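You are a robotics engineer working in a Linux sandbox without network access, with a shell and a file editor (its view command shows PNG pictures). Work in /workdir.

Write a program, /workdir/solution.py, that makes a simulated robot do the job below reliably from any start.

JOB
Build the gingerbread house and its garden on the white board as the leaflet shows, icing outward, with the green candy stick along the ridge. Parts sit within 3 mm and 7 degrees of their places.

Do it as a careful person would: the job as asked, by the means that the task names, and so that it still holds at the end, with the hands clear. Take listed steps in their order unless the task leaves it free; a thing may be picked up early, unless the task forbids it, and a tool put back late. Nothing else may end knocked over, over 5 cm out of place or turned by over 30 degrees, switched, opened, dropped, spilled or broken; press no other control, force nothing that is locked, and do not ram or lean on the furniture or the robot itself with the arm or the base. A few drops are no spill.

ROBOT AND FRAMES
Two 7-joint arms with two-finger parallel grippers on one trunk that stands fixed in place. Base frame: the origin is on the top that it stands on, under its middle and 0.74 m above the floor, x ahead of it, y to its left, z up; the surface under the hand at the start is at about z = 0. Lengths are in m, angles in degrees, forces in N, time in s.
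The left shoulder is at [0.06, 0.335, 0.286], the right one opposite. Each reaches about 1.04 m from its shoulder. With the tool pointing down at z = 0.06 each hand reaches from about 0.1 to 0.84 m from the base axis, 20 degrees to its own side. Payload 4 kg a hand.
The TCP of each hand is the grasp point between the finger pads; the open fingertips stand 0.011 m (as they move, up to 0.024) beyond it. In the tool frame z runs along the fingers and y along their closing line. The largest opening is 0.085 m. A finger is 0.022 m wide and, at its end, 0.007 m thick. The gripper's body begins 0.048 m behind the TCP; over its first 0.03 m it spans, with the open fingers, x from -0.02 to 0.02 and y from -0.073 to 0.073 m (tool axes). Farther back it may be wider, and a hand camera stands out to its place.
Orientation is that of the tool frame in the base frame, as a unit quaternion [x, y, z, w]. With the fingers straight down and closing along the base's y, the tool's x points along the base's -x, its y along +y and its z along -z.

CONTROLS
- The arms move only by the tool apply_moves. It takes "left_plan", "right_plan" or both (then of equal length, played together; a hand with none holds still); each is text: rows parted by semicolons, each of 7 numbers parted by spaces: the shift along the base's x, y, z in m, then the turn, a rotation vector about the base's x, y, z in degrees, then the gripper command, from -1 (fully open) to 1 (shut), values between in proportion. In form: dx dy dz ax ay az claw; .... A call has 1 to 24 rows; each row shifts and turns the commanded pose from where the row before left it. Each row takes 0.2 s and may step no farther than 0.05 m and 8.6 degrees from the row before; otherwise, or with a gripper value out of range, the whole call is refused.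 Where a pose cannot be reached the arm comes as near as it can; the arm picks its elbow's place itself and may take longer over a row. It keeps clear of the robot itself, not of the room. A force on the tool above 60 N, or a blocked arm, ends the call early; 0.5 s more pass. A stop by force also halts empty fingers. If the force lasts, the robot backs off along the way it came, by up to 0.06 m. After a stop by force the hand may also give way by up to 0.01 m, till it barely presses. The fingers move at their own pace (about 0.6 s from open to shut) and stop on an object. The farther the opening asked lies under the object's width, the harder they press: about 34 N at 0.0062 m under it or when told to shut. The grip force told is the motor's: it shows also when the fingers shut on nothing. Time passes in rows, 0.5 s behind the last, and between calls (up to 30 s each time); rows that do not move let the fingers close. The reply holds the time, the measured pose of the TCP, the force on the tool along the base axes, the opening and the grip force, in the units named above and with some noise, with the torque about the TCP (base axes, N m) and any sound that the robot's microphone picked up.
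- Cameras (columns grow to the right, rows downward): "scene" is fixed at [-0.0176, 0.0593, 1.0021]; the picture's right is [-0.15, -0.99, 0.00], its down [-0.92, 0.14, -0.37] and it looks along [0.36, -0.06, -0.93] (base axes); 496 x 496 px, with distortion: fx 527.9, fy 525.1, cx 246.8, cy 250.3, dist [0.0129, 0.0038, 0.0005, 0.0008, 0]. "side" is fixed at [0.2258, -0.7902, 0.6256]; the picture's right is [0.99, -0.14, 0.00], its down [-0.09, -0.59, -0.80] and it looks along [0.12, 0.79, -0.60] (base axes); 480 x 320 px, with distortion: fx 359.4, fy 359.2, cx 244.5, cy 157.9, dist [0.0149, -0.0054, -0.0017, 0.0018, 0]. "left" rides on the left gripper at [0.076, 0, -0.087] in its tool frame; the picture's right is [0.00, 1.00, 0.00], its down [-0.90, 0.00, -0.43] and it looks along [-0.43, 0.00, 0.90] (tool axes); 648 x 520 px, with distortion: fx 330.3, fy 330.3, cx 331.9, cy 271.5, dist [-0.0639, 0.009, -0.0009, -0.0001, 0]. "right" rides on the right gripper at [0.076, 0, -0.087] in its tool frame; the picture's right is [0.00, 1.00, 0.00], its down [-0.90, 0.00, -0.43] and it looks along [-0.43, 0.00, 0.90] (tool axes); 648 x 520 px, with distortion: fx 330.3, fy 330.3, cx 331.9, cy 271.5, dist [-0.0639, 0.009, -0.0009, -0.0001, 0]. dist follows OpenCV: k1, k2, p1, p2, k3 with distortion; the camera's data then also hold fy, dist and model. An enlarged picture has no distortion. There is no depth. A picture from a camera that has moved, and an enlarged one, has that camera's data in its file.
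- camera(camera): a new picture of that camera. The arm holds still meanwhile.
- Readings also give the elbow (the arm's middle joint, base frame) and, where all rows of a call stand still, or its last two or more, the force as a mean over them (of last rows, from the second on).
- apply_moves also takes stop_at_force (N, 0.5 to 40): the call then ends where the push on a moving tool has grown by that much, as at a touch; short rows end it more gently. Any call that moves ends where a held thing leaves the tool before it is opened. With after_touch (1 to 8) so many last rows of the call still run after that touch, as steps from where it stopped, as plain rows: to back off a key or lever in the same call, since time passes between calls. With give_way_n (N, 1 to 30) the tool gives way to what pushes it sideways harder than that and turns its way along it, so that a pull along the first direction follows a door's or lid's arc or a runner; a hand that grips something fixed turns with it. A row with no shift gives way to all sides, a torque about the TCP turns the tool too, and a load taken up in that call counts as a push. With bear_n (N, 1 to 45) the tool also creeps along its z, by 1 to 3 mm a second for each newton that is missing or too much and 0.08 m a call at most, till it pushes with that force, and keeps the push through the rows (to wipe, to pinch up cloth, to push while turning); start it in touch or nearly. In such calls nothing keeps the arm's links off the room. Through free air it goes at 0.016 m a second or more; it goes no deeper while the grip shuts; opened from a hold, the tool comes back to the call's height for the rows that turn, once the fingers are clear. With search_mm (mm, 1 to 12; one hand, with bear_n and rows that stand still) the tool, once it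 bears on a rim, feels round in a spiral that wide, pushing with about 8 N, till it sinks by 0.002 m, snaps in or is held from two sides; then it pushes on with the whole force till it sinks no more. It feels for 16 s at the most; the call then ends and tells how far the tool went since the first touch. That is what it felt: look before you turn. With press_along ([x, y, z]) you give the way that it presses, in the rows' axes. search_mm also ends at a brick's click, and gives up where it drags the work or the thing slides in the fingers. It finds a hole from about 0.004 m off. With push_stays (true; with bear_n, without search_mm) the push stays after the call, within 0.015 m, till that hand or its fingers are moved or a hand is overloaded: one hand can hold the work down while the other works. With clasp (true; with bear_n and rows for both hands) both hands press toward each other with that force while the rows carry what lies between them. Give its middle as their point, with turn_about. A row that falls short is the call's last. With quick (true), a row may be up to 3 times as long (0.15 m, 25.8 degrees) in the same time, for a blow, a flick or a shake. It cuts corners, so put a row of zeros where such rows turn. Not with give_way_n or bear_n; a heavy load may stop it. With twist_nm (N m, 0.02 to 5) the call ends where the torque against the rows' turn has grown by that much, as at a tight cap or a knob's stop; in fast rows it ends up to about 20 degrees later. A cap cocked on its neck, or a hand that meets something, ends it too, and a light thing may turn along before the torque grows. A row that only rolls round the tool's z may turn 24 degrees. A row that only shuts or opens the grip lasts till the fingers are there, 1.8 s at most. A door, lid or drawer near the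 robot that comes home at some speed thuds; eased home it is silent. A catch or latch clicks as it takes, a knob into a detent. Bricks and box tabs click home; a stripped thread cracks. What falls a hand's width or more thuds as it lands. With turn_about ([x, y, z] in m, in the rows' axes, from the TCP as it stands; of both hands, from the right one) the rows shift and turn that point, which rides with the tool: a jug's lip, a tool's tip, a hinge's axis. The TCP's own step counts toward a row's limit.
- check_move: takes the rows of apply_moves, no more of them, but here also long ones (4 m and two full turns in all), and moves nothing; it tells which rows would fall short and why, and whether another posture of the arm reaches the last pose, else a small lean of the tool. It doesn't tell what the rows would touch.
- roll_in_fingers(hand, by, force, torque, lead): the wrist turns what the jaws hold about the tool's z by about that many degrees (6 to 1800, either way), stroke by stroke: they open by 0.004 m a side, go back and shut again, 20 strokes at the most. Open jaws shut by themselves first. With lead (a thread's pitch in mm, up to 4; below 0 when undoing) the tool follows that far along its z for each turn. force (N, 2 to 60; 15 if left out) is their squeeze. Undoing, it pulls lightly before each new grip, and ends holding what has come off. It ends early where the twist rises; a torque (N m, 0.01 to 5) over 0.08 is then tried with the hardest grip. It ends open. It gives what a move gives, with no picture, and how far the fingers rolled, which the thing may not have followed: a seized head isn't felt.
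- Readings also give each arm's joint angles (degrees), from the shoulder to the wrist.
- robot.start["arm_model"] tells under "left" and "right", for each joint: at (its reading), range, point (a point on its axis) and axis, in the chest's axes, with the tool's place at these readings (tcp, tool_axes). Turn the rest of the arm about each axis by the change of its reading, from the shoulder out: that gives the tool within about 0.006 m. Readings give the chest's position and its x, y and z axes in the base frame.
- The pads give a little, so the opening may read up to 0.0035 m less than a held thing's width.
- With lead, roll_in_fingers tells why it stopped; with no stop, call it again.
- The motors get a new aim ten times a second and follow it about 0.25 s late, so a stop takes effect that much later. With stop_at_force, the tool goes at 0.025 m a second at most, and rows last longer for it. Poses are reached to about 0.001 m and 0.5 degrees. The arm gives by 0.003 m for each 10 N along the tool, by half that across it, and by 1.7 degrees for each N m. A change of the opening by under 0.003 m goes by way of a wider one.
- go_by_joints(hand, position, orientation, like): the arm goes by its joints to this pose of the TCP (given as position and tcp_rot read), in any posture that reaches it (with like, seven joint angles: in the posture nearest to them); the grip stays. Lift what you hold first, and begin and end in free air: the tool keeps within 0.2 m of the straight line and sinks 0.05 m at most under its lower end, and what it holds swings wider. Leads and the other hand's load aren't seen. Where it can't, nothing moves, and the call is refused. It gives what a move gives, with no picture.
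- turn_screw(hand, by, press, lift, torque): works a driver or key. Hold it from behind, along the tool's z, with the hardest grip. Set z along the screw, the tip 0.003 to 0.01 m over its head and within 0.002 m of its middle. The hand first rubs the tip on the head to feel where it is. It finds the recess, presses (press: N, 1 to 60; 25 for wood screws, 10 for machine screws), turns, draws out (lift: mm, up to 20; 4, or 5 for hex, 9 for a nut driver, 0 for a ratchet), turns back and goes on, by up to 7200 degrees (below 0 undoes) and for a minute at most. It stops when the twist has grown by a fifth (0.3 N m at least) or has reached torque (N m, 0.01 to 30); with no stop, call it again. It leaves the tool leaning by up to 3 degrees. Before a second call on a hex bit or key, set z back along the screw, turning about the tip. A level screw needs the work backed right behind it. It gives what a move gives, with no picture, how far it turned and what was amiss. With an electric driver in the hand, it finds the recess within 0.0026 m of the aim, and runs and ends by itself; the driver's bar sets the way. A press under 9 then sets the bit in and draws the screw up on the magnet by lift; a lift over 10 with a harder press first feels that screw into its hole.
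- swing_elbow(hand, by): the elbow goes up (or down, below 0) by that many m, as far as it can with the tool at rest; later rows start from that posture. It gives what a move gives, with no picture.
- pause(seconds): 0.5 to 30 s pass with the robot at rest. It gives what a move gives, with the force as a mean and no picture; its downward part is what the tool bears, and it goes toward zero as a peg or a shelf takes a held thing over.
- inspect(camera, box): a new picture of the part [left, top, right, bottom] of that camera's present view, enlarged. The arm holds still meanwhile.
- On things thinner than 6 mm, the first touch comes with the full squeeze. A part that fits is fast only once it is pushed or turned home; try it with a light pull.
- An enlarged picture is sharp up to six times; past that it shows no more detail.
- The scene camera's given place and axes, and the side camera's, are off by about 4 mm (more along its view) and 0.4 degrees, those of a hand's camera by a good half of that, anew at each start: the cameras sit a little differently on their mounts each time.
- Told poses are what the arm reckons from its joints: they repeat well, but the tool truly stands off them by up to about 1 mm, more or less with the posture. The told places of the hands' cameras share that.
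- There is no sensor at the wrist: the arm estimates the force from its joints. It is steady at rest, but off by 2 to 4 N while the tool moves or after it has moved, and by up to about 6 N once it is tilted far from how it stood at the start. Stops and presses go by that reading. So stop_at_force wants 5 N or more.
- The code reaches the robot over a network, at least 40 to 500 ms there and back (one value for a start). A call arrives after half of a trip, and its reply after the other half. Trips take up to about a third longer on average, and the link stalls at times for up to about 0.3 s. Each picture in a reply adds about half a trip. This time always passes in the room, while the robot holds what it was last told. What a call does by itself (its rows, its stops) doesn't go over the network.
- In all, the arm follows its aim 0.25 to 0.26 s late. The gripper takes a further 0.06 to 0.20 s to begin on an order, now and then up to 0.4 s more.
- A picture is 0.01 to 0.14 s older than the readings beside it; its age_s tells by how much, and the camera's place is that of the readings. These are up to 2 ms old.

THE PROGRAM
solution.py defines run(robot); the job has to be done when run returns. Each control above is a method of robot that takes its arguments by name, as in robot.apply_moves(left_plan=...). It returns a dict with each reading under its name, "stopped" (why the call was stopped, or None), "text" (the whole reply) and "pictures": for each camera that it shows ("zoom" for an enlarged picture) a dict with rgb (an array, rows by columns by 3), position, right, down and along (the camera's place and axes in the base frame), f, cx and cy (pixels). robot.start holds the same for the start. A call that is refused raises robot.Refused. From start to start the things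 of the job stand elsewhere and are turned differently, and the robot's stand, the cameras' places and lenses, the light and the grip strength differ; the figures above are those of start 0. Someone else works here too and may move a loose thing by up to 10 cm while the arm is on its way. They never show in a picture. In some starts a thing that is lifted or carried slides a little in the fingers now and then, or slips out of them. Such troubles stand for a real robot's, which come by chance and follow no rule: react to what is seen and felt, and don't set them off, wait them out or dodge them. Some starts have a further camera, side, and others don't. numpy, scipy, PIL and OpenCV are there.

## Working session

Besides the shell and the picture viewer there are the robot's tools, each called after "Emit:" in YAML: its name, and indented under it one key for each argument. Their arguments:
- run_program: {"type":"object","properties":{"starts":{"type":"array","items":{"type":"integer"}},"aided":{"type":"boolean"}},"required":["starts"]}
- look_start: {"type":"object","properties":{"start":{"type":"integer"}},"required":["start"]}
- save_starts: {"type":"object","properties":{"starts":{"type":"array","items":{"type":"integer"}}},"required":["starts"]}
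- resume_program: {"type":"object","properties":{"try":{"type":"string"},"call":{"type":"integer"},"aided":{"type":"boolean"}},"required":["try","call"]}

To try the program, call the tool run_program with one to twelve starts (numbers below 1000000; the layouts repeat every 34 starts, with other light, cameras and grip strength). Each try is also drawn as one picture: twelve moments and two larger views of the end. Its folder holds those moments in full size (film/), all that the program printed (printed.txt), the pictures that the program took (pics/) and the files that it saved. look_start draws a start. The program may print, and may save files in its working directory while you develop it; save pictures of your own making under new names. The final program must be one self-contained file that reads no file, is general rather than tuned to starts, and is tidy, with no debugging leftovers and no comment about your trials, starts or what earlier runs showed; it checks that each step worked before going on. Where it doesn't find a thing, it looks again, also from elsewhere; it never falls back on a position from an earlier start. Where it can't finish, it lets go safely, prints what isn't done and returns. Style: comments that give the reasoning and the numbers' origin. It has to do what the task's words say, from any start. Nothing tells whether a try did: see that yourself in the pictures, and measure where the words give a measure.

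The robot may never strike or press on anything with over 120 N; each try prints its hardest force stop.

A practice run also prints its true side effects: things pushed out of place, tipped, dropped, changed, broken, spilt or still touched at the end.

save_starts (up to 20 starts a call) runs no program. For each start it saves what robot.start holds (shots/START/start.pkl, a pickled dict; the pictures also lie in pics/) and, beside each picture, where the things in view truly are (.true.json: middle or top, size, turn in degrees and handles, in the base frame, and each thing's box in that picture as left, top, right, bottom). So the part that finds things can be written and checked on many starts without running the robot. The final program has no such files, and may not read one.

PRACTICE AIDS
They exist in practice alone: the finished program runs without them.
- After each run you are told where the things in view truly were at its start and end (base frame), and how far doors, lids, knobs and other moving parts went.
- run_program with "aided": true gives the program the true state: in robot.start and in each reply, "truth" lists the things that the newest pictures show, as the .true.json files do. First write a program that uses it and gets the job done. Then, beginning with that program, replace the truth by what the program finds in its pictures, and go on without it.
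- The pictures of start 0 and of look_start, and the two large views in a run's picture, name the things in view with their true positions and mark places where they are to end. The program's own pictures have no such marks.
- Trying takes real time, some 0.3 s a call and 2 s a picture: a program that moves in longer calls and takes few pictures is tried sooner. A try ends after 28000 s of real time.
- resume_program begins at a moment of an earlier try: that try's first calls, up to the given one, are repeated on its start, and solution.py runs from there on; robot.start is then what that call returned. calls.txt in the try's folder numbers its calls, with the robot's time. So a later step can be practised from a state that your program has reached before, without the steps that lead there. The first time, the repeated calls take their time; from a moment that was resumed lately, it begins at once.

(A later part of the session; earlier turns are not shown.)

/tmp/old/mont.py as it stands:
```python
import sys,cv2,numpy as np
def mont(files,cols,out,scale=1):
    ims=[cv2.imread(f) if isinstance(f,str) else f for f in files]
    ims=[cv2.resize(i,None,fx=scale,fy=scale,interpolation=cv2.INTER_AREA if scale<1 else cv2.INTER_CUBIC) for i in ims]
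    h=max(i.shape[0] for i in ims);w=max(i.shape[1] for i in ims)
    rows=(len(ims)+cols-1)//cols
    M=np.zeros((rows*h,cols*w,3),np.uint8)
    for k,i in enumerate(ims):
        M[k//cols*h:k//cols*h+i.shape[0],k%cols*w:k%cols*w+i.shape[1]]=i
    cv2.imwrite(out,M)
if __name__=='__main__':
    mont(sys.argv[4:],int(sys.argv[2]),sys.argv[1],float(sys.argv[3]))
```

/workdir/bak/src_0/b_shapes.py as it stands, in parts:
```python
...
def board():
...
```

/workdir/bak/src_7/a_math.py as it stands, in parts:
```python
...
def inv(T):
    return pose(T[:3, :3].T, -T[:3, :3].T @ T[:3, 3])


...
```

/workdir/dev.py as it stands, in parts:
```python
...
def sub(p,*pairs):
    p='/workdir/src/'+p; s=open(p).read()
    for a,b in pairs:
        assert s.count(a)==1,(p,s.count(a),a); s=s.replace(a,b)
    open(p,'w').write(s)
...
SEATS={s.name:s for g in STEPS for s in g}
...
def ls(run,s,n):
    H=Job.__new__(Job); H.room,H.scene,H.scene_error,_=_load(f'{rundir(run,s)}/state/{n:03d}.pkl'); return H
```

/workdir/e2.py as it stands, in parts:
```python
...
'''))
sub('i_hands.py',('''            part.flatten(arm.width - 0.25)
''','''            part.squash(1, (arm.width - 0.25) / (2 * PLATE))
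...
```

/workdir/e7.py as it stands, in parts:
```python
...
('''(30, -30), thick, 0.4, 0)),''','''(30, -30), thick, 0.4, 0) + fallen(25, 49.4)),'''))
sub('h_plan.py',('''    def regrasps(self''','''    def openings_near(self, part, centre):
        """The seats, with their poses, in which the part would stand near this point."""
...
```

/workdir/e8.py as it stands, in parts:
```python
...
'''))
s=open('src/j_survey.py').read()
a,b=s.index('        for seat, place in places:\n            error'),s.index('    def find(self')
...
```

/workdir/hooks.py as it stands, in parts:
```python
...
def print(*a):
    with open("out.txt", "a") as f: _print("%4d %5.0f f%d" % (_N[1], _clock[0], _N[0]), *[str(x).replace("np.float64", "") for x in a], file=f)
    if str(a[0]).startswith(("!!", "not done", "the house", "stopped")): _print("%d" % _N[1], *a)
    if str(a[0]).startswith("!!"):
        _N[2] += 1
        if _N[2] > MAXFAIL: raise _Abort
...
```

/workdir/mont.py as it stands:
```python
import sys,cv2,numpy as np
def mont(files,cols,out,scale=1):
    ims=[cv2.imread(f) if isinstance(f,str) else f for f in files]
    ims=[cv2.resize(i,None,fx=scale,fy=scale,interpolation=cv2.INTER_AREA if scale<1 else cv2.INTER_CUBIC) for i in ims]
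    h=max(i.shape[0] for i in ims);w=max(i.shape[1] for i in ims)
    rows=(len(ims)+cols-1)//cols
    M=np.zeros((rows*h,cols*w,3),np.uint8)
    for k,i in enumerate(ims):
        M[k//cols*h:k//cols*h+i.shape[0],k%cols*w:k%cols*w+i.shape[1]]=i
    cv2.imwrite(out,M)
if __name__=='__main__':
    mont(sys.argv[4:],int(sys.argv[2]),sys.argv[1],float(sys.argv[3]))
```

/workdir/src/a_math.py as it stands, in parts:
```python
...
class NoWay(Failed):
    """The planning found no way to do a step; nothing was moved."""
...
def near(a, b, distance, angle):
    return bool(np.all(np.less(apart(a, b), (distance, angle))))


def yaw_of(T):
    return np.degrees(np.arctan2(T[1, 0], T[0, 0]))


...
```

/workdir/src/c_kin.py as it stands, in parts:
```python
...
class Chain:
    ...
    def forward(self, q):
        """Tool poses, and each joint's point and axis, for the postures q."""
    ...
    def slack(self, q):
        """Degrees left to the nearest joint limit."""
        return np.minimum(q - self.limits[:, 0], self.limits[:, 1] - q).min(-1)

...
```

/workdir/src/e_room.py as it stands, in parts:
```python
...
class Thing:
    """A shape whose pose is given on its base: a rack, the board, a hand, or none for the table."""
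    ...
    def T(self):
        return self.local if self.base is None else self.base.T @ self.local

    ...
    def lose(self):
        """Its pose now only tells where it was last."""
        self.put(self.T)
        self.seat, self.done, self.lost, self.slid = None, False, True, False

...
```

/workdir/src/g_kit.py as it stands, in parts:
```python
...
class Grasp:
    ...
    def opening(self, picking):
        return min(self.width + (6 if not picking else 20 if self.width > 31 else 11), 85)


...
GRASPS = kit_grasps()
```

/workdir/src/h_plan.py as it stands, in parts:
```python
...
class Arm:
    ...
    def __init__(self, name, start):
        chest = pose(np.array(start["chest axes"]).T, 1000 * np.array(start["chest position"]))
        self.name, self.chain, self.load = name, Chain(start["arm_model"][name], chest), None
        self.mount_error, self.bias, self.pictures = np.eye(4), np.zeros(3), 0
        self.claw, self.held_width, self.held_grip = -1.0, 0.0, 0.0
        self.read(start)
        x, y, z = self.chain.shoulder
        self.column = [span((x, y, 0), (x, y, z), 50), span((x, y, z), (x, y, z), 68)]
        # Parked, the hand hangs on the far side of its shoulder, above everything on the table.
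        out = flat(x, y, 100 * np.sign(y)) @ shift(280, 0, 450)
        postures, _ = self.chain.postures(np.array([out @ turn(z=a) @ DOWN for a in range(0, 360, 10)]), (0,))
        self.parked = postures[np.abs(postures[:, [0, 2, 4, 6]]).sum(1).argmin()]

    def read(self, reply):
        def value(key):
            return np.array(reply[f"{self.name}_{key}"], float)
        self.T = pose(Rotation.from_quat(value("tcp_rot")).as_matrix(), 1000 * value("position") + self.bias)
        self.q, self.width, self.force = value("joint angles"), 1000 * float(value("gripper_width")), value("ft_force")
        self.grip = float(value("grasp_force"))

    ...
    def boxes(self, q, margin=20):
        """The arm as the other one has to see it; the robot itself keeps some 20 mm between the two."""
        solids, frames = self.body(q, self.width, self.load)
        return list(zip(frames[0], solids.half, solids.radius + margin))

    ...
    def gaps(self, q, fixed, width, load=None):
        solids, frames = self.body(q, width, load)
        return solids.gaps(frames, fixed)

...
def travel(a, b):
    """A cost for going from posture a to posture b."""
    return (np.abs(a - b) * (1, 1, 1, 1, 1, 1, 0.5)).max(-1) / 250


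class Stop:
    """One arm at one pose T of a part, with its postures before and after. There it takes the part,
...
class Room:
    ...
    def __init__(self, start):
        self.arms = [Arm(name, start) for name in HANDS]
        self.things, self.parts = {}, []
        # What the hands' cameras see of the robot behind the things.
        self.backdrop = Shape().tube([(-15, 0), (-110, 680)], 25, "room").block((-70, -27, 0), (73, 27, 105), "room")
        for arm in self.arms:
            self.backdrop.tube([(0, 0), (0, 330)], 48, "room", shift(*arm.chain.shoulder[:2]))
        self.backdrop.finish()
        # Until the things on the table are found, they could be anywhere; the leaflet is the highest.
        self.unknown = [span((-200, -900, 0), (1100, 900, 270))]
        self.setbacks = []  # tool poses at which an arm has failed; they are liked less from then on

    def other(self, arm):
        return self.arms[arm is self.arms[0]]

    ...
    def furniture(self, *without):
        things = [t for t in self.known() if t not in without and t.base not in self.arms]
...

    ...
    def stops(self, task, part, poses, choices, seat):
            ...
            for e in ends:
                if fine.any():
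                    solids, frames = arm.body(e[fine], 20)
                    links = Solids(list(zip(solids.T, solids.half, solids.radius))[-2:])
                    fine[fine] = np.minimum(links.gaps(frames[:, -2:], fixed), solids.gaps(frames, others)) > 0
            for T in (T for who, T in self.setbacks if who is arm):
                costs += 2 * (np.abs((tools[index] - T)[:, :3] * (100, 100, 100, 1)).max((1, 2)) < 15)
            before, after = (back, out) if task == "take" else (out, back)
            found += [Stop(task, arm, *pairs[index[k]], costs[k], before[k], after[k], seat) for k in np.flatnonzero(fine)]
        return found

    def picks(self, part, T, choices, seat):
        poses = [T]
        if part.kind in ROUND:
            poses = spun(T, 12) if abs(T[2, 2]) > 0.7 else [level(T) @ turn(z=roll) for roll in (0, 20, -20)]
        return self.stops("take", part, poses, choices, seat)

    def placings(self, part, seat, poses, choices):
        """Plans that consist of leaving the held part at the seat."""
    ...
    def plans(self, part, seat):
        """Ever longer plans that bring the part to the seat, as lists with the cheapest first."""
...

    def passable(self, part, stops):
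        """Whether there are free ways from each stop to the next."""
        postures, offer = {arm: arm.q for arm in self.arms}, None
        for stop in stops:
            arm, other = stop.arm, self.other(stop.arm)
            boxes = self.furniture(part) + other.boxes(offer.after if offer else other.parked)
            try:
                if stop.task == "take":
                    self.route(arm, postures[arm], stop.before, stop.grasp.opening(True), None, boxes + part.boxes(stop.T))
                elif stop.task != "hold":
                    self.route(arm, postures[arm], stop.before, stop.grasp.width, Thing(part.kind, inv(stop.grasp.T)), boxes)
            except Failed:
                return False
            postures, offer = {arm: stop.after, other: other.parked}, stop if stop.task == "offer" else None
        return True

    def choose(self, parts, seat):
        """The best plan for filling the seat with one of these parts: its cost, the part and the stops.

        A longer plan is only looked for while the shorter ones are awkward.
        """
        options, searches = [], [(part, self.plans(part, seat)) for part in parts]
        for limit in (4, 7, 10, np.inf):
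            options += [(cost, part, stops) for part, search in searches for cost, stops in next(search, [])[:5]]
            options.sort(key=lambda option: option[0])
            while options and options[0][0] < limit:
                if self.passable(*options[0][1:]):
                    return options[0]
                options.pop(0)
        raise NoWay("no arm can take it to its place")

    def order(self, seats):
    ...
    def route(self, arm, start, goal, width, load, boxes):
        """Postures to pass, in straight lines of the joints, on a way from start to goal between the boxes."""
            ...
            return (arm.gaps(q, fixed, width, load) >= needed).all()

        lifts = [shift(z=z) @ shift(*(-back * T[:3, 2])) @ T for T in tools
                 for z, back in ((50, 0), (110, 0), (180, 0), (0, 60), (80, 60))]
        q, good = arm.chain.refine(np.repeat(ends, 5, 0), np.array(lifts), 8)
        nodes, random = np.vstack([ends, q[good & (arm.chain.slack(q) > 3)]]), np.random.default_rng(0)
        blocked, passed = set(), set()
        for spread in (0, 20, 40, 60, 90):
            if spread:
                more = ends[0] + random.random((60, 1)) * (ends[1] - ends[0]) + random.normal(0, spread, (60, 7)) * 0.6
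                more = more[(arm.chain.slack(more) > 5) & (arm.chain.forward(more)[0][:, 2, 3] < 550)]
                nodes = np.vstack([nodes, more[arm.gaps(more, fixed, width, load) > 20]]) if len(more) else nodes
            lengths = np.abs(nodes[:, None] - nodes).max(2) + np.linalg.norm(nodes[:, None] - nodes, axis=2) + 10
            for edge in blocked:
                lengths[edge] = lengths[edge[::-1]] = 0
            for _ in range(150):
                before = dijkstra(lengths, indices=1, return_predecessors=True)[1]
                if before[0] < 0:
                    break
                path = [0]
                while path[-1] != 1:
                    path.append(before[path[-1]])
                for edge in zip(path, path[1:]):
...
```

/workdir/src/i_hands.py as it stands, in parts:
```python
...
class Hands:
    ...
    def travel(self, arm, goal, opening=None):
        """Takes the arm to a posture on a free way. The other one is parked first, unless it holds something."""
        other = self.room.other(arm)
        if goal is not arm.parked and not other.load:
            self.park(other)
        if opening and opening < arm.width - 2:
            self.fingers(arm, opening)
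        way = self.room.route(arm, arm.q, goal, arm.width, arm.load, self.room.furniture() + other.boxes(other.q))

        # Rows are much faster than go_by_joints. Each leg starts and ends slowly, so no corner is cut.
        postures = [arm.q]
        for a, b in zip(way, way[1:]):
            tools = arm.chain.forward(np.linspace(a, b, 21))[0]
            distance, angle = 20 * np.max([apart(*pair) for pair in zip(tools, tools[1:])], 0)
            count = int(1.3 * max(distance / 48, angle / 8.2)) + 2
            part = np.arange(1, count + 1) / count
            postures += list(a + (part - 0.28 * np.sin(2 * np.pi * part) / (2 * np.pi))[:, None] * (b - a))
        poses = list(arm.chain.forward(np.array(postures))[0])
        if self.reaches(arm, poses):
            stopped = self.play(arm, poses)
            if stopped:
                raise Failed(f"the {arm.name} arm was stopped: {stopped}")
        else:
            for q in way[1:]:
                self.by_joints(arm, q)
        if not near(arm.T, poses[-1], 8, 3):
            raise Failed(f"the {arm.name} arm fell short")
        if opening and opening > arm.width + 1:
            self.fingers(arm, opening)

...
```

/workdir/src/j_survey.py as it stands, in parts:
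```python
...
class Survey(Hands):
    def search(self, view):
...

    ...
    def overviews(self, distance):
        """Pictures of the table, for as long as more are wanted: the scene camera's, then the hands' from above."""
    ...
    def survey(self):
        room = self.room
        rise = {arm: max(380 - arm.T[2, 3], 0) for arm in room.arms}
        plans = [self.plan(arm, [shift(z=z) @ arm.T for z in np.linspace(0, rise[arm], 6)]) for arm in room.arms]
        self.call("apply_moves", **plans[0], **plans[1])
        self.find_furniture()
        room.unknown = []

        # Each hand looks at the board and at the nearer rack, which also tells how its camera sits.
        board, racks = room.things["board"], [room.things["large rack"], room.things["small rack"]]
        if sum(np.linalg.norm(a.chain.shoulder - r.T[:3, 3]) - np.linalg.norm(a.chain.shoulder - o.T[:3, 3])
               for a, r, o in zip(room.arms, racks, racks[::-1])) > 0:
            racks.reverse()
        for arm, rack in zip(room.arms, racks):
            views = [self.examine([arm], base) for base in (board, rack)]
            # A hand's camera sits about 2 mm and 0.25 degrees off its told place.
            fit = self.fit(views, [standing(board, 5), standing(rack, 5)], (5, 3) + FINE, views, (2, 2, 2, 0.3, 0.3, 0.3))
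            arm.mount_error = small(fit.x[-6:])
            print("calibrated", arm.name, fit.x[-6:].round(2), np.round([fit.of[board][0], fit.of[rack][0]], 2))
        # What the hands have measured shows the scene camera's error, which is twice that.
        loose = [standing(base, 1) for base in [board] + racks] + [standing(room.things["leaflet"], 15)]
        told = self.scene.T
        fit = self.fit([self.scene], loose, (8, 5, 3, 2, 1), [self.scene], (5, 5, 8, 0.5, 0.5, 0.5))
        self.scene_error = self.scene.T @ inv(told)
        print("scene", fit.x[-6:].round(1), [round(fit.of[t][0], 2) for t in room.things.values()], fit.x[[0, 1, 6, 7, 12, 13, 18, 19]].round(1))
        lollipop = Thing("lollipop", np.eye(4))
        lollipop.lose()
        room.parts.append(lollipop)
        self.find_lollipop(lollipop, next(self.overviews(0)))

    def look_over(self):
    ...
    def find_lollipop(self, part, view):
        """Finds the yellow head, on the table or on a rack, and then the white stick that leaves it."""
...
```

```bash
cd /workdir && export OMP_NUM_THREADS=1 && ls runs/038_start330/state | tr '\n' ' ' && cat > t91.py <<'E'
from dev import *
s,n=int(sys.argv[1]),int(sys.argv[2])
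H=ls(38,s,n); room=H.room
for k,t in room.things.items(): print(k,t.T[:2,3].round(),round(yaw_of(t.T)))
canes=[p for p in room.parts if p.kind=='cane']
for p in canes: print(p.T[:3,3].round(),round(yaw_of(p.T)),p.done,p.seat and p.seat.name)
for name in ('left cane','right cane'):
    seat=SEATS[name]
    for p in canes:
        if p.done: continue
        t=time.time()
        starts=room.picks(p,p.T,GRASPS['cane'],p.seat)
        ends=room.placings(p,seat,seat.poses,GRASPS['cane'])
        from collections import Counter
        print(name,'starts',Counter((x.arm.name,x.grasp.width) for x in starts),'ends',Counter((x[1][0].arm.name,x[1][0].grasp.width) for x in ends))
        for k,pl in enumerate(room.plans(p,seat)):
            print('  ',k,len(pl),[(round(c,1),[(s.task,s.arm.name,s.seat and s.seat.name,s.grasp.width) for s in st],room.passable(p,st)) for c,st in pl[:2]],round(time.time()-t))
E
python t91.py 330 315 | cut -c1-420
```

```text
031.pkl 053.pkl 084.pkl 106.pkl 126.pkl 182.pkl 205.pkl 226.pkl 248.pkl 269.pkl 292.pkl 315.pkl 335.pkl 385.pkl board [ 377. -240.] -84
large rack [250.  36.] -98
small rack [ 232. -494.] -86
leaflet [ 519. -297.] -90
[ 186. -543.    4.] 4 False its place in the small rack
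[ 245. -538.    4.] 4 False its place in the small rack
left cane starts Counter({('right', 30.4): 42, ('right', 29.8): 36, ('right', 8): 31, ('left', 30.4): 8}) ends Counter({('left', 30.4): 28, ('left', 29.8): 22, ('right', 30.4): 5, ('right', 29.8): 4})
   0 8 [(np.float64(3.5), [('take', 'left', 'its place in the small rack', 30.4), ('leave', 'left', 'left cane', 30.4)], False), (np.float64(3.5), [('take', 'left', 'its place in the small rack', 30.4), ('leave', 'left', 'left cane', 30.4)], False)] 5
   1 117 [(np.float64(6.4), [('take', 'right', 'its place in the small rack', 8), ('leave', 'right', 'a hole of the small rack', 8), ('take', 'right', 'a hole of the small rack', 30.4), ('leave', 'right', 'left cane', 30.4)], True), (np.float64(6.4), [('take', 'right', 'its place in the small rack', 8), ('leave', 'right', 'a hole of the small rack', 8), ('take', 'right', 'a hole of the small rack', 30.4), ('leave', '
   2 18 [(np.float64(12.6), [('take', 'right', 'its place in the small rack', 30.4), ('offer', 'right', None, 30.4), ('take', 'left', None, 8), ('leave', 'left', 'the table', 8), ('take', 'left', 'the table', 30.4), ('leave', 'left', 'left cane', 30.4)], False), (np.float64(12.7), [('take', 'right', 'its place in the small rack', 30.4), ('offer', 'right', None, 30.4), ('take', 'left', None, 8), ('leave', 'left', 'the
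   3 117 [(np.float64(6.4), [('take', 'right', 'its place in the small rack', 8), ('leave', 'right', 'a hole of the small rack', 8), ('take', 'right', 'a hole of the small rack', 30.4), ('leave', 'right', 'left cane', 30.4)], True), (np.float64(6.4), [('take', 'right', 'its place in the small rack', 8), ('leave', 'right', 'a hole of the small rack', 8), ('take', 'right', 'a hole of the small rack', 30.4), ('leave', '
left cane starts Counter({('right', 30.4): 52, ('right', 29.8): 46, ('right', 8): 29, ('left', 30.4): 16, ('left', 8): 6}) ends Counter({('left', 30.4): 28, ('left', 29.8): 22, ('right', 30.4): 5, ('right', 29.8): 4})
   0 28 [(np.float64(3.0), [('take', 'left', 'its place in the small rack', 30.4), ('leave', 'left', 'left cane', 30.4)], False), (np.float64(3.0), [('take', 'left', 'its place in the small rack', 30.4), ('leave', 'left', 'left cane', 30.4)], False)] 5
   1 149 [(np.float64(4.6), [('take', 'right', 'its place in the small rack', 8), ('leave', 'right', 'a hole of the small rack', 8), ('take', 'left', 'a hole of the small rack', 30.4), ('leave', 'left', 'left cane', 30.4)], False), (np.float64(4.6), [('take', 'right', 'its place in the small rack', 8), ('leave', 'right', 'a hole of the small rack', 8), ('take', 'left', 'a hole of the small rack', 30.4), ('leave', 'le
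   2 17 [(np.float64(12.5), [('take', 'right', 'its place in the small rack', 30.4), ('offer', 'right', None, 30.4), ('take', 'left', None, 8), ('leave', 'left', 'the table', 8), ('take', 'left', 'the table', 30.4), ('leave', 'left', 'left cane', 30.4)], False), (np.float64(12.5), [('take', 'right', 'its place in the small rack', 8), ('offer', 'right', None, 8), ('take', 'left', None, 8), ('leave', 'left', 'the table
   3 149 [(np.float64(4.6), [('take', 'right', 'its place in the small rack', 8), ('leave', 'right', 'a hole of the small rack', 8), ('take', 'left', 'a hole of the small rack', 30.4), ('leave', 'left', 'left cane', 30.4)], False), (np.float64(4.6), [('take', 'right', 'its place in the small rack', 8), ('leave', 'right', 'a hole of the small rack', 8), ('take', 'left', 'a hole of the small rack', 30.4), ('leave', 'le
right cane starts Counter({('right', 30.4): 42, ('right', 29.8): 36, ('right', 8): 31, ('left', 30.4): 8}) ends Counter({('left', 30.4): 12, ('left', 29.8): 6})
   0 0 [] 0
   1 36 [(np.float64(9.0), [('take', 'right', 'its place in the small rack', 30.4), ('leave', 'right', 'a hole of the board', 30.4), ('take', 'left', 'a hole of the board', 30.4), ('leave', 'left', 'right cane', 30.4)], True), (np.float64(9.2), [('take', 'right', 'its place in the small rack', 30.4), ('leave', 'right', 'a hole of the board', 30.4), ('take', 'left', 'a hole of the board', 30.4), ('leave', 'left', 'rig
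   2 0 [] 3
   3 113 [(np.float64(9.0), [('take', 'right', 'its place in the small rack', 30.4), ('leave', 'right', 'a hole of the board', 30.4), ('take', 'left', 'a hole of the board', 30.4), ('leave', 'left', 'right cane', 30.4)], True), (np.float64(9.2), [('take', 'right', 'its place in the small rack', 30.4), ('leave', 'right', 'a hole of the board', 30.4), ('take', 'left', 'a hole of the board', 30.4), ('leave', 'left', 'ri
right cane starts Counter({('right', 30.4): 52, ('right', 29.8): 46, ('right', 8): 29, ('left', 30.4): 16, ('left', 8): 6}) ends Counter({('left', 30.4): 12, ('left', 29.8): 6})
   0 0 [] 0
   1 36 [(np.float64(8.3), [('take', 'right', 'its place in the small rack', 30.4), ('leave', 'right', 'a hole of the board', 30.4), ('take', 'left', 'a hole of the board', 30.4), ('leave', 'left', 'right cane', 30.4)], True), (np.float64(8.5), [('take', 'right', 'its place in the small rack', 30.4), ('leave', 'right', 'a hole of the board', 30.4), ('take', 'left', 'a hole of the board', 30.4), ('leave', 'left', 'rig
   2 6 [(np.float64(21.4), [('take', 'left', 'its place in the small rack', 8), ('offer', 'left', None, 8), ('take', 'right', None, 30.4), ('leave', 'right', 'a hole of the board', 30.4), ('take', 'left', 'a hole of the board', 29.8), ('leave', 'left', 'right cane', 29.8)], True), (np.float64(21.4), [('take', 'left', 'its place in the small rack', 8), ('offer', 'left', None, 8), ('take', 'right', None, 30.4), ('leave
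   3 149 [(np.float64(8.3), [('take', 'right', 'its place in the small rack', 30.4), ('leave', 'right', 'a hole of the board', 30.4), ('take', 'left', 'a hole of the board', 30.4), ('leave', 'left', 'right cane', 30.4)], True), (np.float64(8.5), [('take', 'right', 'its place in the small rack', 30.4), ('leave', 'right', 'a hole of the board', 30.4), ('take', 'left', 'a hole of the board', 30.4), ('leave', 'left', 'ri
```

```bash
cd /workdir && python - <<'E'
from PIL import Image
im=Image.open('runs/038_start330/film.png'); print(im.size)
import os; print(sorted(os.listdir('runs/038_start330/film')))
E
```

```text
(1280, 1000)
['00_0s.png', '01_36s.png', '02_61s.png', '03_99s.png', '04_127s.png', '05_179s.png', '06_227s.png', '07_324s.png', '08_410s.png', '09_564s.png', '10_671s.png', '11_734s.png']
```

```bash
cd /workdir && export OMP_NUM_THREADS=1 && cat > t92.py <<'E'
from dev import *
from collections import Counter
s,n=int(sys.argv[1]),int(sys.argv[2])
H=ls(38,s,n); room=H.room
canes=[p for p in room.parts if p.kind=='cane']
seat=SEATS['left cane']
for p in canes:
    if p.done: continue
    t=time.time()
    print(p.T[:3,3].round())
    starts=room.picks(p,p.T,GRASPS['cane'],p.seat)
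    ends=room.placings(p,seat,seat.poses,GRASPS['cane'])
    print('starts',dict(Counter((x.arm.name,x.grasp.width) for x in starts)),'ends',dict(Counter((x[1][0].arm.name,x[1][0].grasp.width) for x in ends)))
    for k,pl in enumerate(room.plans(p,seat)):
        sig={}
        for i,(c,st) in enumerate(pl): sig.setdefault(tuple((s.task[0],s.arm.name[0],s.seat and s.seat.name[-8:]) for s in st),[]).append((i,c,st))
        for key,v in sig.items():
            t1=time.time()
            print('  ',k,key,len(v),v[0][0],round(v[0][1],1),room.passable(p,v[0][2]),round(time.time()-t1,1))
E
python t92.py 330 385 | cut -c1-250
```

```text
[ 246. -538.    4.]
starts {('left', 30.4): 16, ('left', 8): 6, ('right', 8): 29, ('right', 30.4): 52, ('right', 29.8): 46} ends {('left', 30.4): 28, ('left', 29.8): 22, ('right', 30.4): 5, ('right', 29.8): 2}
   0 (('t', 'l', 'all rack'), ('l', 'l', 'eft cane')) 16 0 2.8 False 2.8
   0 (('t', 'r', 'all rack'), ('l', 'r', 'eft cane')) 12 12 4.4 True 0.1
   1 (('t', 'r', 'all rack'), ('l', 'r', 'all rack'), ('t', 'l', 'all rack'), ('l', 'l', 'eft cane')) 107 0 4.3 False 2.5
   1 (('t', 'l', 'all rack'), ('l', 'l', 'all rack'), ('t', 'l', 'all rack'), ('l', 'l', 'eft cane')) 22 45 5.9 False 2.5
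   1 (('t', 'r', 'all rack'), ('l', 'r', 'all rack'), ('t', 'r', 'all rack'), ('l', 'r', 'eft cane')) 20 69 6.6 True 0.2
   2 (('t', 'r', 'all rack'), ('o', 'r', None), ('t', 'l', None), ('l', 'l', 'he table'), ('t', 'l', 'he table'), ('l', 'l', 'eft cane')) 17 0 12.2 False 2.6
   3 (('t', 'r', 'all rack'), ('l', 'r', 'all rack'), ('t', 'l', 'all rack'), ('l', 'l', 'eft cane')) 107 0 4.3 False 2.6
   3 (('t', 'l', 'all rack'), ('l', 'l', 'all rack'), ('t', 'l', 'all rack'), ('l', 'l', 'eft cane')) 22 45 5.9 False 2.6
   3 (('t', 'r', 'all rack'), ('l', 'r', 'all rack'), ('t', 'r', 'all rack'), ('l', 'r', 'eft cane')) 20 69 6.6 True 0.2
```

```bash
cd /workdir && export OMP_NUM_THREADS=1 && cat > e1.py <<'E'
from dev import *
sub('h_plan.py',
('''        self.claw, self.held_width, self.held_grip = -1.0, 0.0, 0.0
        self.read(start)
''','''        self.claw, self.held_width, self.held_grip = -1.0, 0.0, 0.0
        self.read(start)
        self.trail = [self.q]  # the postures by which it came; they lead back out of a tight corner
'''),
('''        self.setbacks = []  # tool poses at which an arm has failed; they are liked less from then on
''','''        self.setbacks = []  # tool poses at which an arm has failed; they are liked less from then on
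        self.dead_ends = []  # stops to which no free way was found, while one plan is being looked for
'''),
('''            found += [Stop(task, arm, *pairs[index[k]], costs[k], before[k], after[k], seat) for k in np.flatnonzero(fine)]
        return found
''','''            found += [Stop(task, arm, *pairs[index[k]], costs[k], before[k], after[k], seat) for k in np.flatnonzero(fine)]
        return [stop for stop in found if self.promising(stop)]

    def promising(self, stop):
        return not any(stop.arm is end.arm and stop.seat is end.seat and travel(stop.before, end.before) < 0.12
                       for end in self.dead_ends)
'''),
('''            except Failed:
                return False
            postures, offer''','''            except Failed:
                self.dead_ends.append(stop)
                return False
            postures, offer'''),
('''        A longer plan is only looked for while the shorter ones are awkward.
        """
        options, searches = [], [(part, self.plans(part, seat)) for part in parts]
        for limit in (4, 7, 10, np.inf):
            options += [(cost, part, stops) for part, search in searches for cost, stops in next(search, [])[:5]]
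            options.sort(key=lambda option: option[0])
            while options and options[0][0] < limit:
                if self.passable(*options[0][1:]):
                    return options[0]
                options.pop(0)
        raise NoWay("no arm can take it to its place")
''','''        A longer plan is only looked for while the shorter ones are awkward. Plans that ran into a dead end
        may have displaced others, so the search is then made once more without those.
        """
        self.dead_ends = []
        for _ in range(2):
            options, searches = [], [(part, self.plans(part, seat)) for part in parts]
            for limit in (4, 7, 10, np.inf):
                options += [(cost, part, stops) for part, search in searches for cost, stops in next(search, [])]
                options.sort(key=lambda option: option[0])
                while options and options[0][0] < limit and len(self.dead_ends) < 40:
                    cost, part, stops = options.pop(0)
                    if all(map(self.promising, stops)) and self.passable(part, stops):
                        return cost, part, stops
            if not self.dead_ends:
                break
        raise NoWay("no arm can take it to its place")
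'''),
('''            if spread:
                more = ends[0] + random.random((60, 1)) * (ends[1] - ends[0]) + random.normal(0, spread, (60, 7)) * 0.6
                more = more[(arm.chain.slack(more) > 5) & (arm.chain.forward(more)[0][:, 2, 3] < 550)]
                nodes = np.vstack([nodes, more[arm.gaps(more, fixed, width, load) > 20]]) if len(more) else nodes
''','''            if spread:
                more = ends[0] + random.random((60, 1)) * (ends[1] - ends[0]) + random.normal(0, spread, (60, 7)) * 0.6
                more = more[(arm.chain.slack(more) > 5) & (arm.chain.forward(more)[0][:, 2, 3] < 550)]
                nodes = np.vstack([nodes, more[arm.gaps(more, fixed, width, load) > 20]]) if len(more) else nodes
            if spread == 40:
                nodes = np.vstack([nodes, arm.parked, arm.trail[-15:]])
'''),
)
sub('i_hands.py',
('''self.room.furniture() + other.boxes(other.q))

''','''self.room.furniture() + other.boxes(other.q))
        arm.trail += list(way[:-1])

'''))
sub('j_survey.py',
('''        lollipop = Thing("lollipop", np.eye(4))
        lollipop.lose()
        room.parts.append(lollipop)
        self.find_lollipop(lollipop, next(self.overviews(0)))
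''','''        lollipop = Thing("lollipop", board.T)
        lollipop.lose()
        room.parts.append(lollipop)
        for view in self.overviews(450):
            if self.find_lollipop(lollipop, view):
                break
'''))
E
python e1.py && cat >> dev.py <<'E'
_ls=ls
def ls(run,s,n):
    H=_ls(run,s,n); H.room.dead_ends=[]
    for a in H.room.arms:
        if not hasattr(a,'trail'): a.trail=[a.q]
    return H
E
cat > t88.py <<'E'
from dev import *
r,s,n,name=int(sys.argv[1]),int(sys.argv[2]),int(sys.argv[3]),sys.argv[4]
H=ls(r,s,n); room=H.room; seat=SEATS[name]
parts=[p for p in room.parts if p.kind==seat.kind and not p.done]
t=time.time()
try: c,_,st=room.choose(parts,seat); print(c,[(s.task,s.arm.name,s.seat and s.seat.name,s.grasp.width,round(s.grasp.cost,1)) for s in st])
except Failed: print('!!')
print(len(room.dead_ends),time.time()-t)
E
python t88.py 38 330 385 "left cane"; python t88.py 38 330 335 "right cane"
```

```text
4.447361414462176 [('take', 'right', 'its place in the small rack', 30.4, 0.4), ('leave', 'right', 'left cane', 30.4, 0.4)]
2 8.674093961715698
8.087906655489034 [('take', 'right', 'its place in the small rack', 30.4, 0.4), ('leave', 'right', 'a hole of the board', 30.4, 0.4), ('take', 'left', 'a hole of the board', 30.4, 0.5), ('leave', 'left', 'right cane', 30.4, 0.5)]
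0 6.137914657592773
```

```bash
cd /workdir && export OMP_NUM_THREADS=1 && cat > e2.py <<'E'
from dev import *
s=open('/workdir/src/h_plan.py').read()
a=s.index('    def passable(self'); b=s.index('    def choose(self')
s=s[:a]+'''    def passable(self, part, stops):
        """Whether there are free ways from each stop to the next. If not, the stop that is to blame is noted."""
        def free(start, stop, boxes):
            try:
                if stop.task == "take":
                    self.route(stop.arm, start, stop.before, stop.grasp.opening(True), None, boxes + part.boxes(stop.T))
                elif stop.task != "hold":
                    self.route(stop.arm, start, stop.before, stop.grasp.width, Thing(part.kind, inv(stop.grasp.T)), boxes)
                return True
            except Failed:
                return False

        for last, stop in zip([None] + stops, stops):
            arm, other = stop.arm, self.other(stop.arm)
            boxes = self.furniture(part) + other.boxes(last.after if last and last.task == "offer" else other.parked)
            goes_on = last and last.arm is arm
            if not free(last.after if goes_on else arm.parked if last else arm.q, stop, boxes):
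                self.dead_ends.append(last if goes_on and free(arm.parked, stop, boxes) else stop)
                return False
        return True

'''+s[b:]
open('/workdir/src/h_plan.py','w').write(s)
sub('h_plan.py',('''        return not any(stop.arm is end.arm and stop.seat is end.seat and travel(stop.before, end.before) < 0.12
                       for end in self.dead_ends)''','''        """Whether the stop differs from all dead ends: by its arm, its place, or by 30 degrees in a joint."""
        return not any(stop.arm is end.arm and near(stop.T, end.T, 30, 180) and np.abs(stop.before - end.before).max() < 30
                       for end in self.dead_ends)'''))
E
python e2.py; python t88.py 38 330 385 "left cane"; sed -n 1,88p src/a_math.py | grep -n "def near" -A8; cat t61.py
```

```text
4.447361414462176 [('take', 'right', 'its place in the small rack', 30.4, 0.4), ('leave', 'right', 'left cane', 30.4, 0.4)]
2 14.70734190940857
74:def near(a, b, distance, angle):
75-    return bool(np.all(np.less(apart(a, b), (distance, angle))))
76-
77-
78-def yaw_of(T):
79-    return np.degrees(np.arctan2(T[1, 0], T[0, 0]))
80-
81-
82-def turns_about(axis, angles):
from dev import *
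from t6 import desc,virtual
def gap(room,part,stop):
    fixed=Solids(room.furniture(part,room.things['board'])[1:]); g=stop.grasp
    outs=np.array([shift(*d)@stop.T@g.T for d in np.linspace(0,room.way_out(stop.seat),10)])
    S=Solids(gripper_boxes(g.width)); a=S.gaps(outs[:,None]@S.T,fixed).min()
    backs=np.array([stop.T@g.T@shift(z=-d) for d in np.linspace(0,60,10)])
    S=Solids(gripper_boxes(g.opening(False))); return min(a,S.gaps(backs[:,None]@S.T,fixed).min())
for s in map(int,sys.argv[1:]):
    room=true_room(s); board=room.things['board']; line=f'{s}:'; t=time.time()
    for step_ in STEPS:
        for seat,ps in room.order(step_):
            ps=[p for p in ps if not p.done]
            if not ps: line+=' none'; continue
            try:
                c,part,stops=room.choose(ps,seat); g=gap(room,part,stops[-1])
                extra=''
                if seat.name=='door': extra='B' if stops[-1].grasp.cost>2 else ''
                if c>5.5 or len(stops)>2 or g<5 and seat.kind in ('cane','fence','lollipop','wall') or extra: line+=f' [{seat.name[:9]} {c:.1f} '+','.join(desc(x) for x in stops[1::2])+f' g{g:.0f}{extra}]'
                virtual(room,part,seat,stops)
            except Failed as e:
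                line+=f' !!{seat.name}'; ps[0].local=seat.poses[0]; ps[0].base=board; ps[0].seat=seat; ps[0].done=True
    print(line,'%.0fs'%(time.time()-t),flush=True)
```

```bash
cd /workdir && grep -v "refit\|^.\{14\} over" runs/038_start315/out.txt | tail -28 | cut -c1-260; cat t75.py | head -60; ls *.pkl; cat drops.py | head -50
```

```text
 296   496 f120  in 0.2 [-0.4 -0.3 -0.3 -0.2  0.3 -0.3]
 296   496 f121  held 0.97 78 0.8 0.3 False
 299   499 f123  verify 1 [ 0.1 -0.  -0.   0.   0.   0.1]
 299   499 f123  verify 1 [ 0.1 -0.  -0.   0.   0.   0.1]
 299   499 f123 plan right fence 1.6 [('leave', 'left', 'right fence')] 6.6 [ 0.26  0.   -0.97] [-12.   0.  17.]
 311   532 f126  at [-0.3 -0.3 -0.5 -0.  -0.2 -0.2]
 312   533 f126  grip 6.6 6.2 6.7 3.6
 317   544 f129  held 1.0 76 0.5 0.5 False
 320   548 f129   line [0 0 0] [-0.2 -0.3 -0.2]
 322   550 f129  in 0.4 [-0.6  0.1 -0.4  0.1 -0.2 -0.1]
 322   550 f130  held 0.97 71 0.6 0.1 False
 325   552 f132  verify 1 [ 0.1  0.2 -0.  -0.   0.  -0. ]
 325   552 f132  verify 1 [ 0.1  0.2 -0.  -0.   0.  -0. ]
 325   552 f132 plan left cane 1.6 [('leave', 'right', 'left cane')] 30.4 [ 0.   -0.34 -0.94] [11.  2. 54.]
 334   602 f135  at [-0.5  0.6 -0.2 -0.1  0.4  0.1]
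 335   604 f135  grip 30.4 24.4 30.1 16.8
 339   610 f137 !! left cane: it has slid in the fingers
 341   613 f137 !! left cane: it slipped out of the fingers
 347   625 f137 over board 0.94 0.91 [2. 1.]
 347   625 f137 over large rack 1.0 1.0 [4. 0.]
 347   625 f137 over small rack 0.99 0.43 [24.  0.]
 347   625 f137 over leaflet 1.0 0.3 [43.  2.]
 348   625 f137  strays [((2.0), array([321., 159.,  15.])), ((1.2), array([ 219., -130.,   15.]))]
 355   650 f163  made out cane [0.25 0.28 0.34 0.19 0.33 0.19 0.23 0.62 0.4  0.32 0.56 0.33] [ 215. -106.    1.] [-0.91 -0.28  0.31]
 371   707 f201  made out cane [0.39 0.27 0.31 0.41 0.33 0.39 0.66 0.81 0.76 0.77 0.65 0.79 0.63 0.57 0.64 0.56 0.71 0.67] [331. 230.  19.] [-0.97  0.25  0.09]
 371   707 f201 !! left cane: no arm can take it to its place
 374   730 f201 not done: left cane, right cane, lollipop
 374   730 f201 real 1264 cpu 156
from drops import *
from t6 import desc
D=pickle.load(open('d1.pkl','rb'))+pickle.load(open('d2.pkl','rb'))
for want in sys.argv[1:]:
    line=want+':'; ok=n=0; t=time.time()
    for s,name,T in D:
        if name!=want: continue
        room,p,seat=state(s,name); b=min((t for t in room.things.values() if t.kind!='leaflet'),key=lambda t:np.linalg.norm(t.T[:3,3]-apply(T,p.shape.middle))); p.put(settled(p,T,(0,b.T[2,3]))); p.seat=None; m=apply(p.T,p.shape.middle); n+=1
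        tilt=np.degrees(np.arcsin(abs(p.T[2,2]))) if p.kind in LYING else np.degrees(np.arccos(min(abs(p.T[2,1]),1)))
        try:
            c,part,stops=room.choose([p],seat); ok+=1; line+=f' {s}:{c:.0f}'+'/'*(len(stops)>2)+'h'*any(x.task=='offer' for x in stops)
        except Failed: line+=f' [{s} z{m[2]:.0f} t{tilt:.0f} {len(room.picks(p,p.T,GRASPS[p.kind],None))}]'
    print(line,f'=> {ok}/{n} {time.time()-t:.0f}s',flush=True)
d1.pkl
d2.pkl
leaflets.pkl
from dev import *
def settle(room,p,c,rng):
    fixed=Solids([TABLE]+POST+[(T,h,0) for t in room.known() if t is not p for T,h,_ in t.boxes()]); own=Solids(p.boxes(np.eye(4))); com=p.shape.middle if p.kind!='lollipop' else vec(0,0,62)
    R=Rotation.random(random_state=rng.integers(1e9)).as_matrix(); T=pose(R,(c[0],c[1],260))@shift(*-com)
    zs=np.arange(260,0,-2.); P=np.array([shift(z=z-260)@T for z in zs]); g=own.gaps(P[:,None]@own.T,fixed,3.); k=np.argmax(g<0); T=P[max(k-1,0)]
    for it in range(420):
        s=3*0.992**it; n=rng.normal(size=(60,6))*s*(1,1,.7,2,2,2); m=apply(T,com)
        P=np.tile(np.eye(4),(60,1,1)); P[:,:3,:3]=Rotation.from_rotvec(n[:,3:],degrees=True).as_matrix()@T[:3,:3]; P[:,:3,3]=m+n[:,:3]-P[:,:3,:3]@com
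        ok=own.gaps(P[:,None]@own.T,fixed,3.)>=0; e=np.where(ok,n[:,2]+0.25*np.linalg.norm(n[:,:2],axis=1),9)
        if e.min()<0: T=P[e.argmin()]
    return T
def state(s,seatname):
    room=true_room(s); board=room.things['board']
    for g in STEPS:
        for seat in g:
            ps=[p for p in room.parts if p.kind==seat.kind and not p.done]
            if not ps: return None,None,None
            p=ps[0]
            if seat.name==seatname: return room,p,seat
            p.local=seat.poses[0]; p.base=board; p.seat=seat; p.done=True
def dropped(s,seatname,rng):
    room,p,seat=state(s,seatname)
    if not room: return None,None,None
    a,b=apply(p.T,p.shape.middle),apply(room.frame(seat)@seat.poses[0],p.shape.middle)
    T=settle(room,p,a+(b-a)*rng.uniform(.05,.9)+rng.normal(0,25,3),rng)
    p.put(settled(p,T,(0,20,22)) if False else T); p.seat=None
    return room,p,seat
if __name__=='__main__':
    out=[]
    for name in sys.argv[2:]:
        for s in range(20):
            rng=np.random.default_rng(s+len(name)*100); room,p,seat=dropped(s,name,rng)
            if room: out.append((s,name,p.T))
    pickle.dump(out,open(sys.argv[1],'wb'))
```

```bash
cd /workdir && python - <<'E'
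import re
t=open('runs/038_start315/log.txt').read()
for m in re.finditer(r'^(\d+) (\w+) (.*)\n -> ((?:.*\n)*?)(?=^\d+ \w+ \{|\Z)',t,re.M):
    n=int(m.group(1))
    if 334<=n<=342:
        b=m.group(4)
        g=lambda k:(re.search(k+r': (.*)',b) or [0,''])[1]
        print(n,m.group(2),g('clock'),g('right_position'),g('right_gripper_width'),g('right_grasp_force'),[l for l in b.splitlines() if 'stop' in l or 'sound' in l or 'left the' in l])
E
sed -n '/f135/,/f137/p' runs/038_start315/out.txt | cut -c1-200 | head
```

```text
334 apply_moves 601.8 [0.2771, -0.2222, 0.0808] 0.0416 0.0 []
335 apply_moves 603.5 [0.2768, -0.2226, 0.0808] 0.0301 16.8 []
336 apply_moves 605.6 [0.2768, -0.2219, 0.1213] 0.0301 17.0 []
337 check_move     []
338 apply_moves 610.5 [0.2933, 0.1665, 0.1178] 0.0291 14.7 []
339 camera     []
340 check_move     []
341 apply_moves 613.0 [0.2893, 0.1568, 0.1485] 0.0269 0.1 ['stopped in row 3 (right hand): the held thing left the tool; the commanded pose is now the measured one']
342 check_move     []
 332   597 f135   refit cane 1.0 95 [-0.  -0.  -0.   0.4 -0.2  0.5]
 334   602 f135  at [-0.5  0.6 -0.2 -0.1  0.4  0.1]
 335   604 f135  grip 30.4 24.4 30.1 16.8
 339   610 f136   refit board 1.0 526 [-0.6 -1.8 -0.2  0.1  0.1 -0.2]
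 339   610 f137   refit board 1.0 529 [-0.2 -0.1  0.1  0.1 -0.  -0. ]
```

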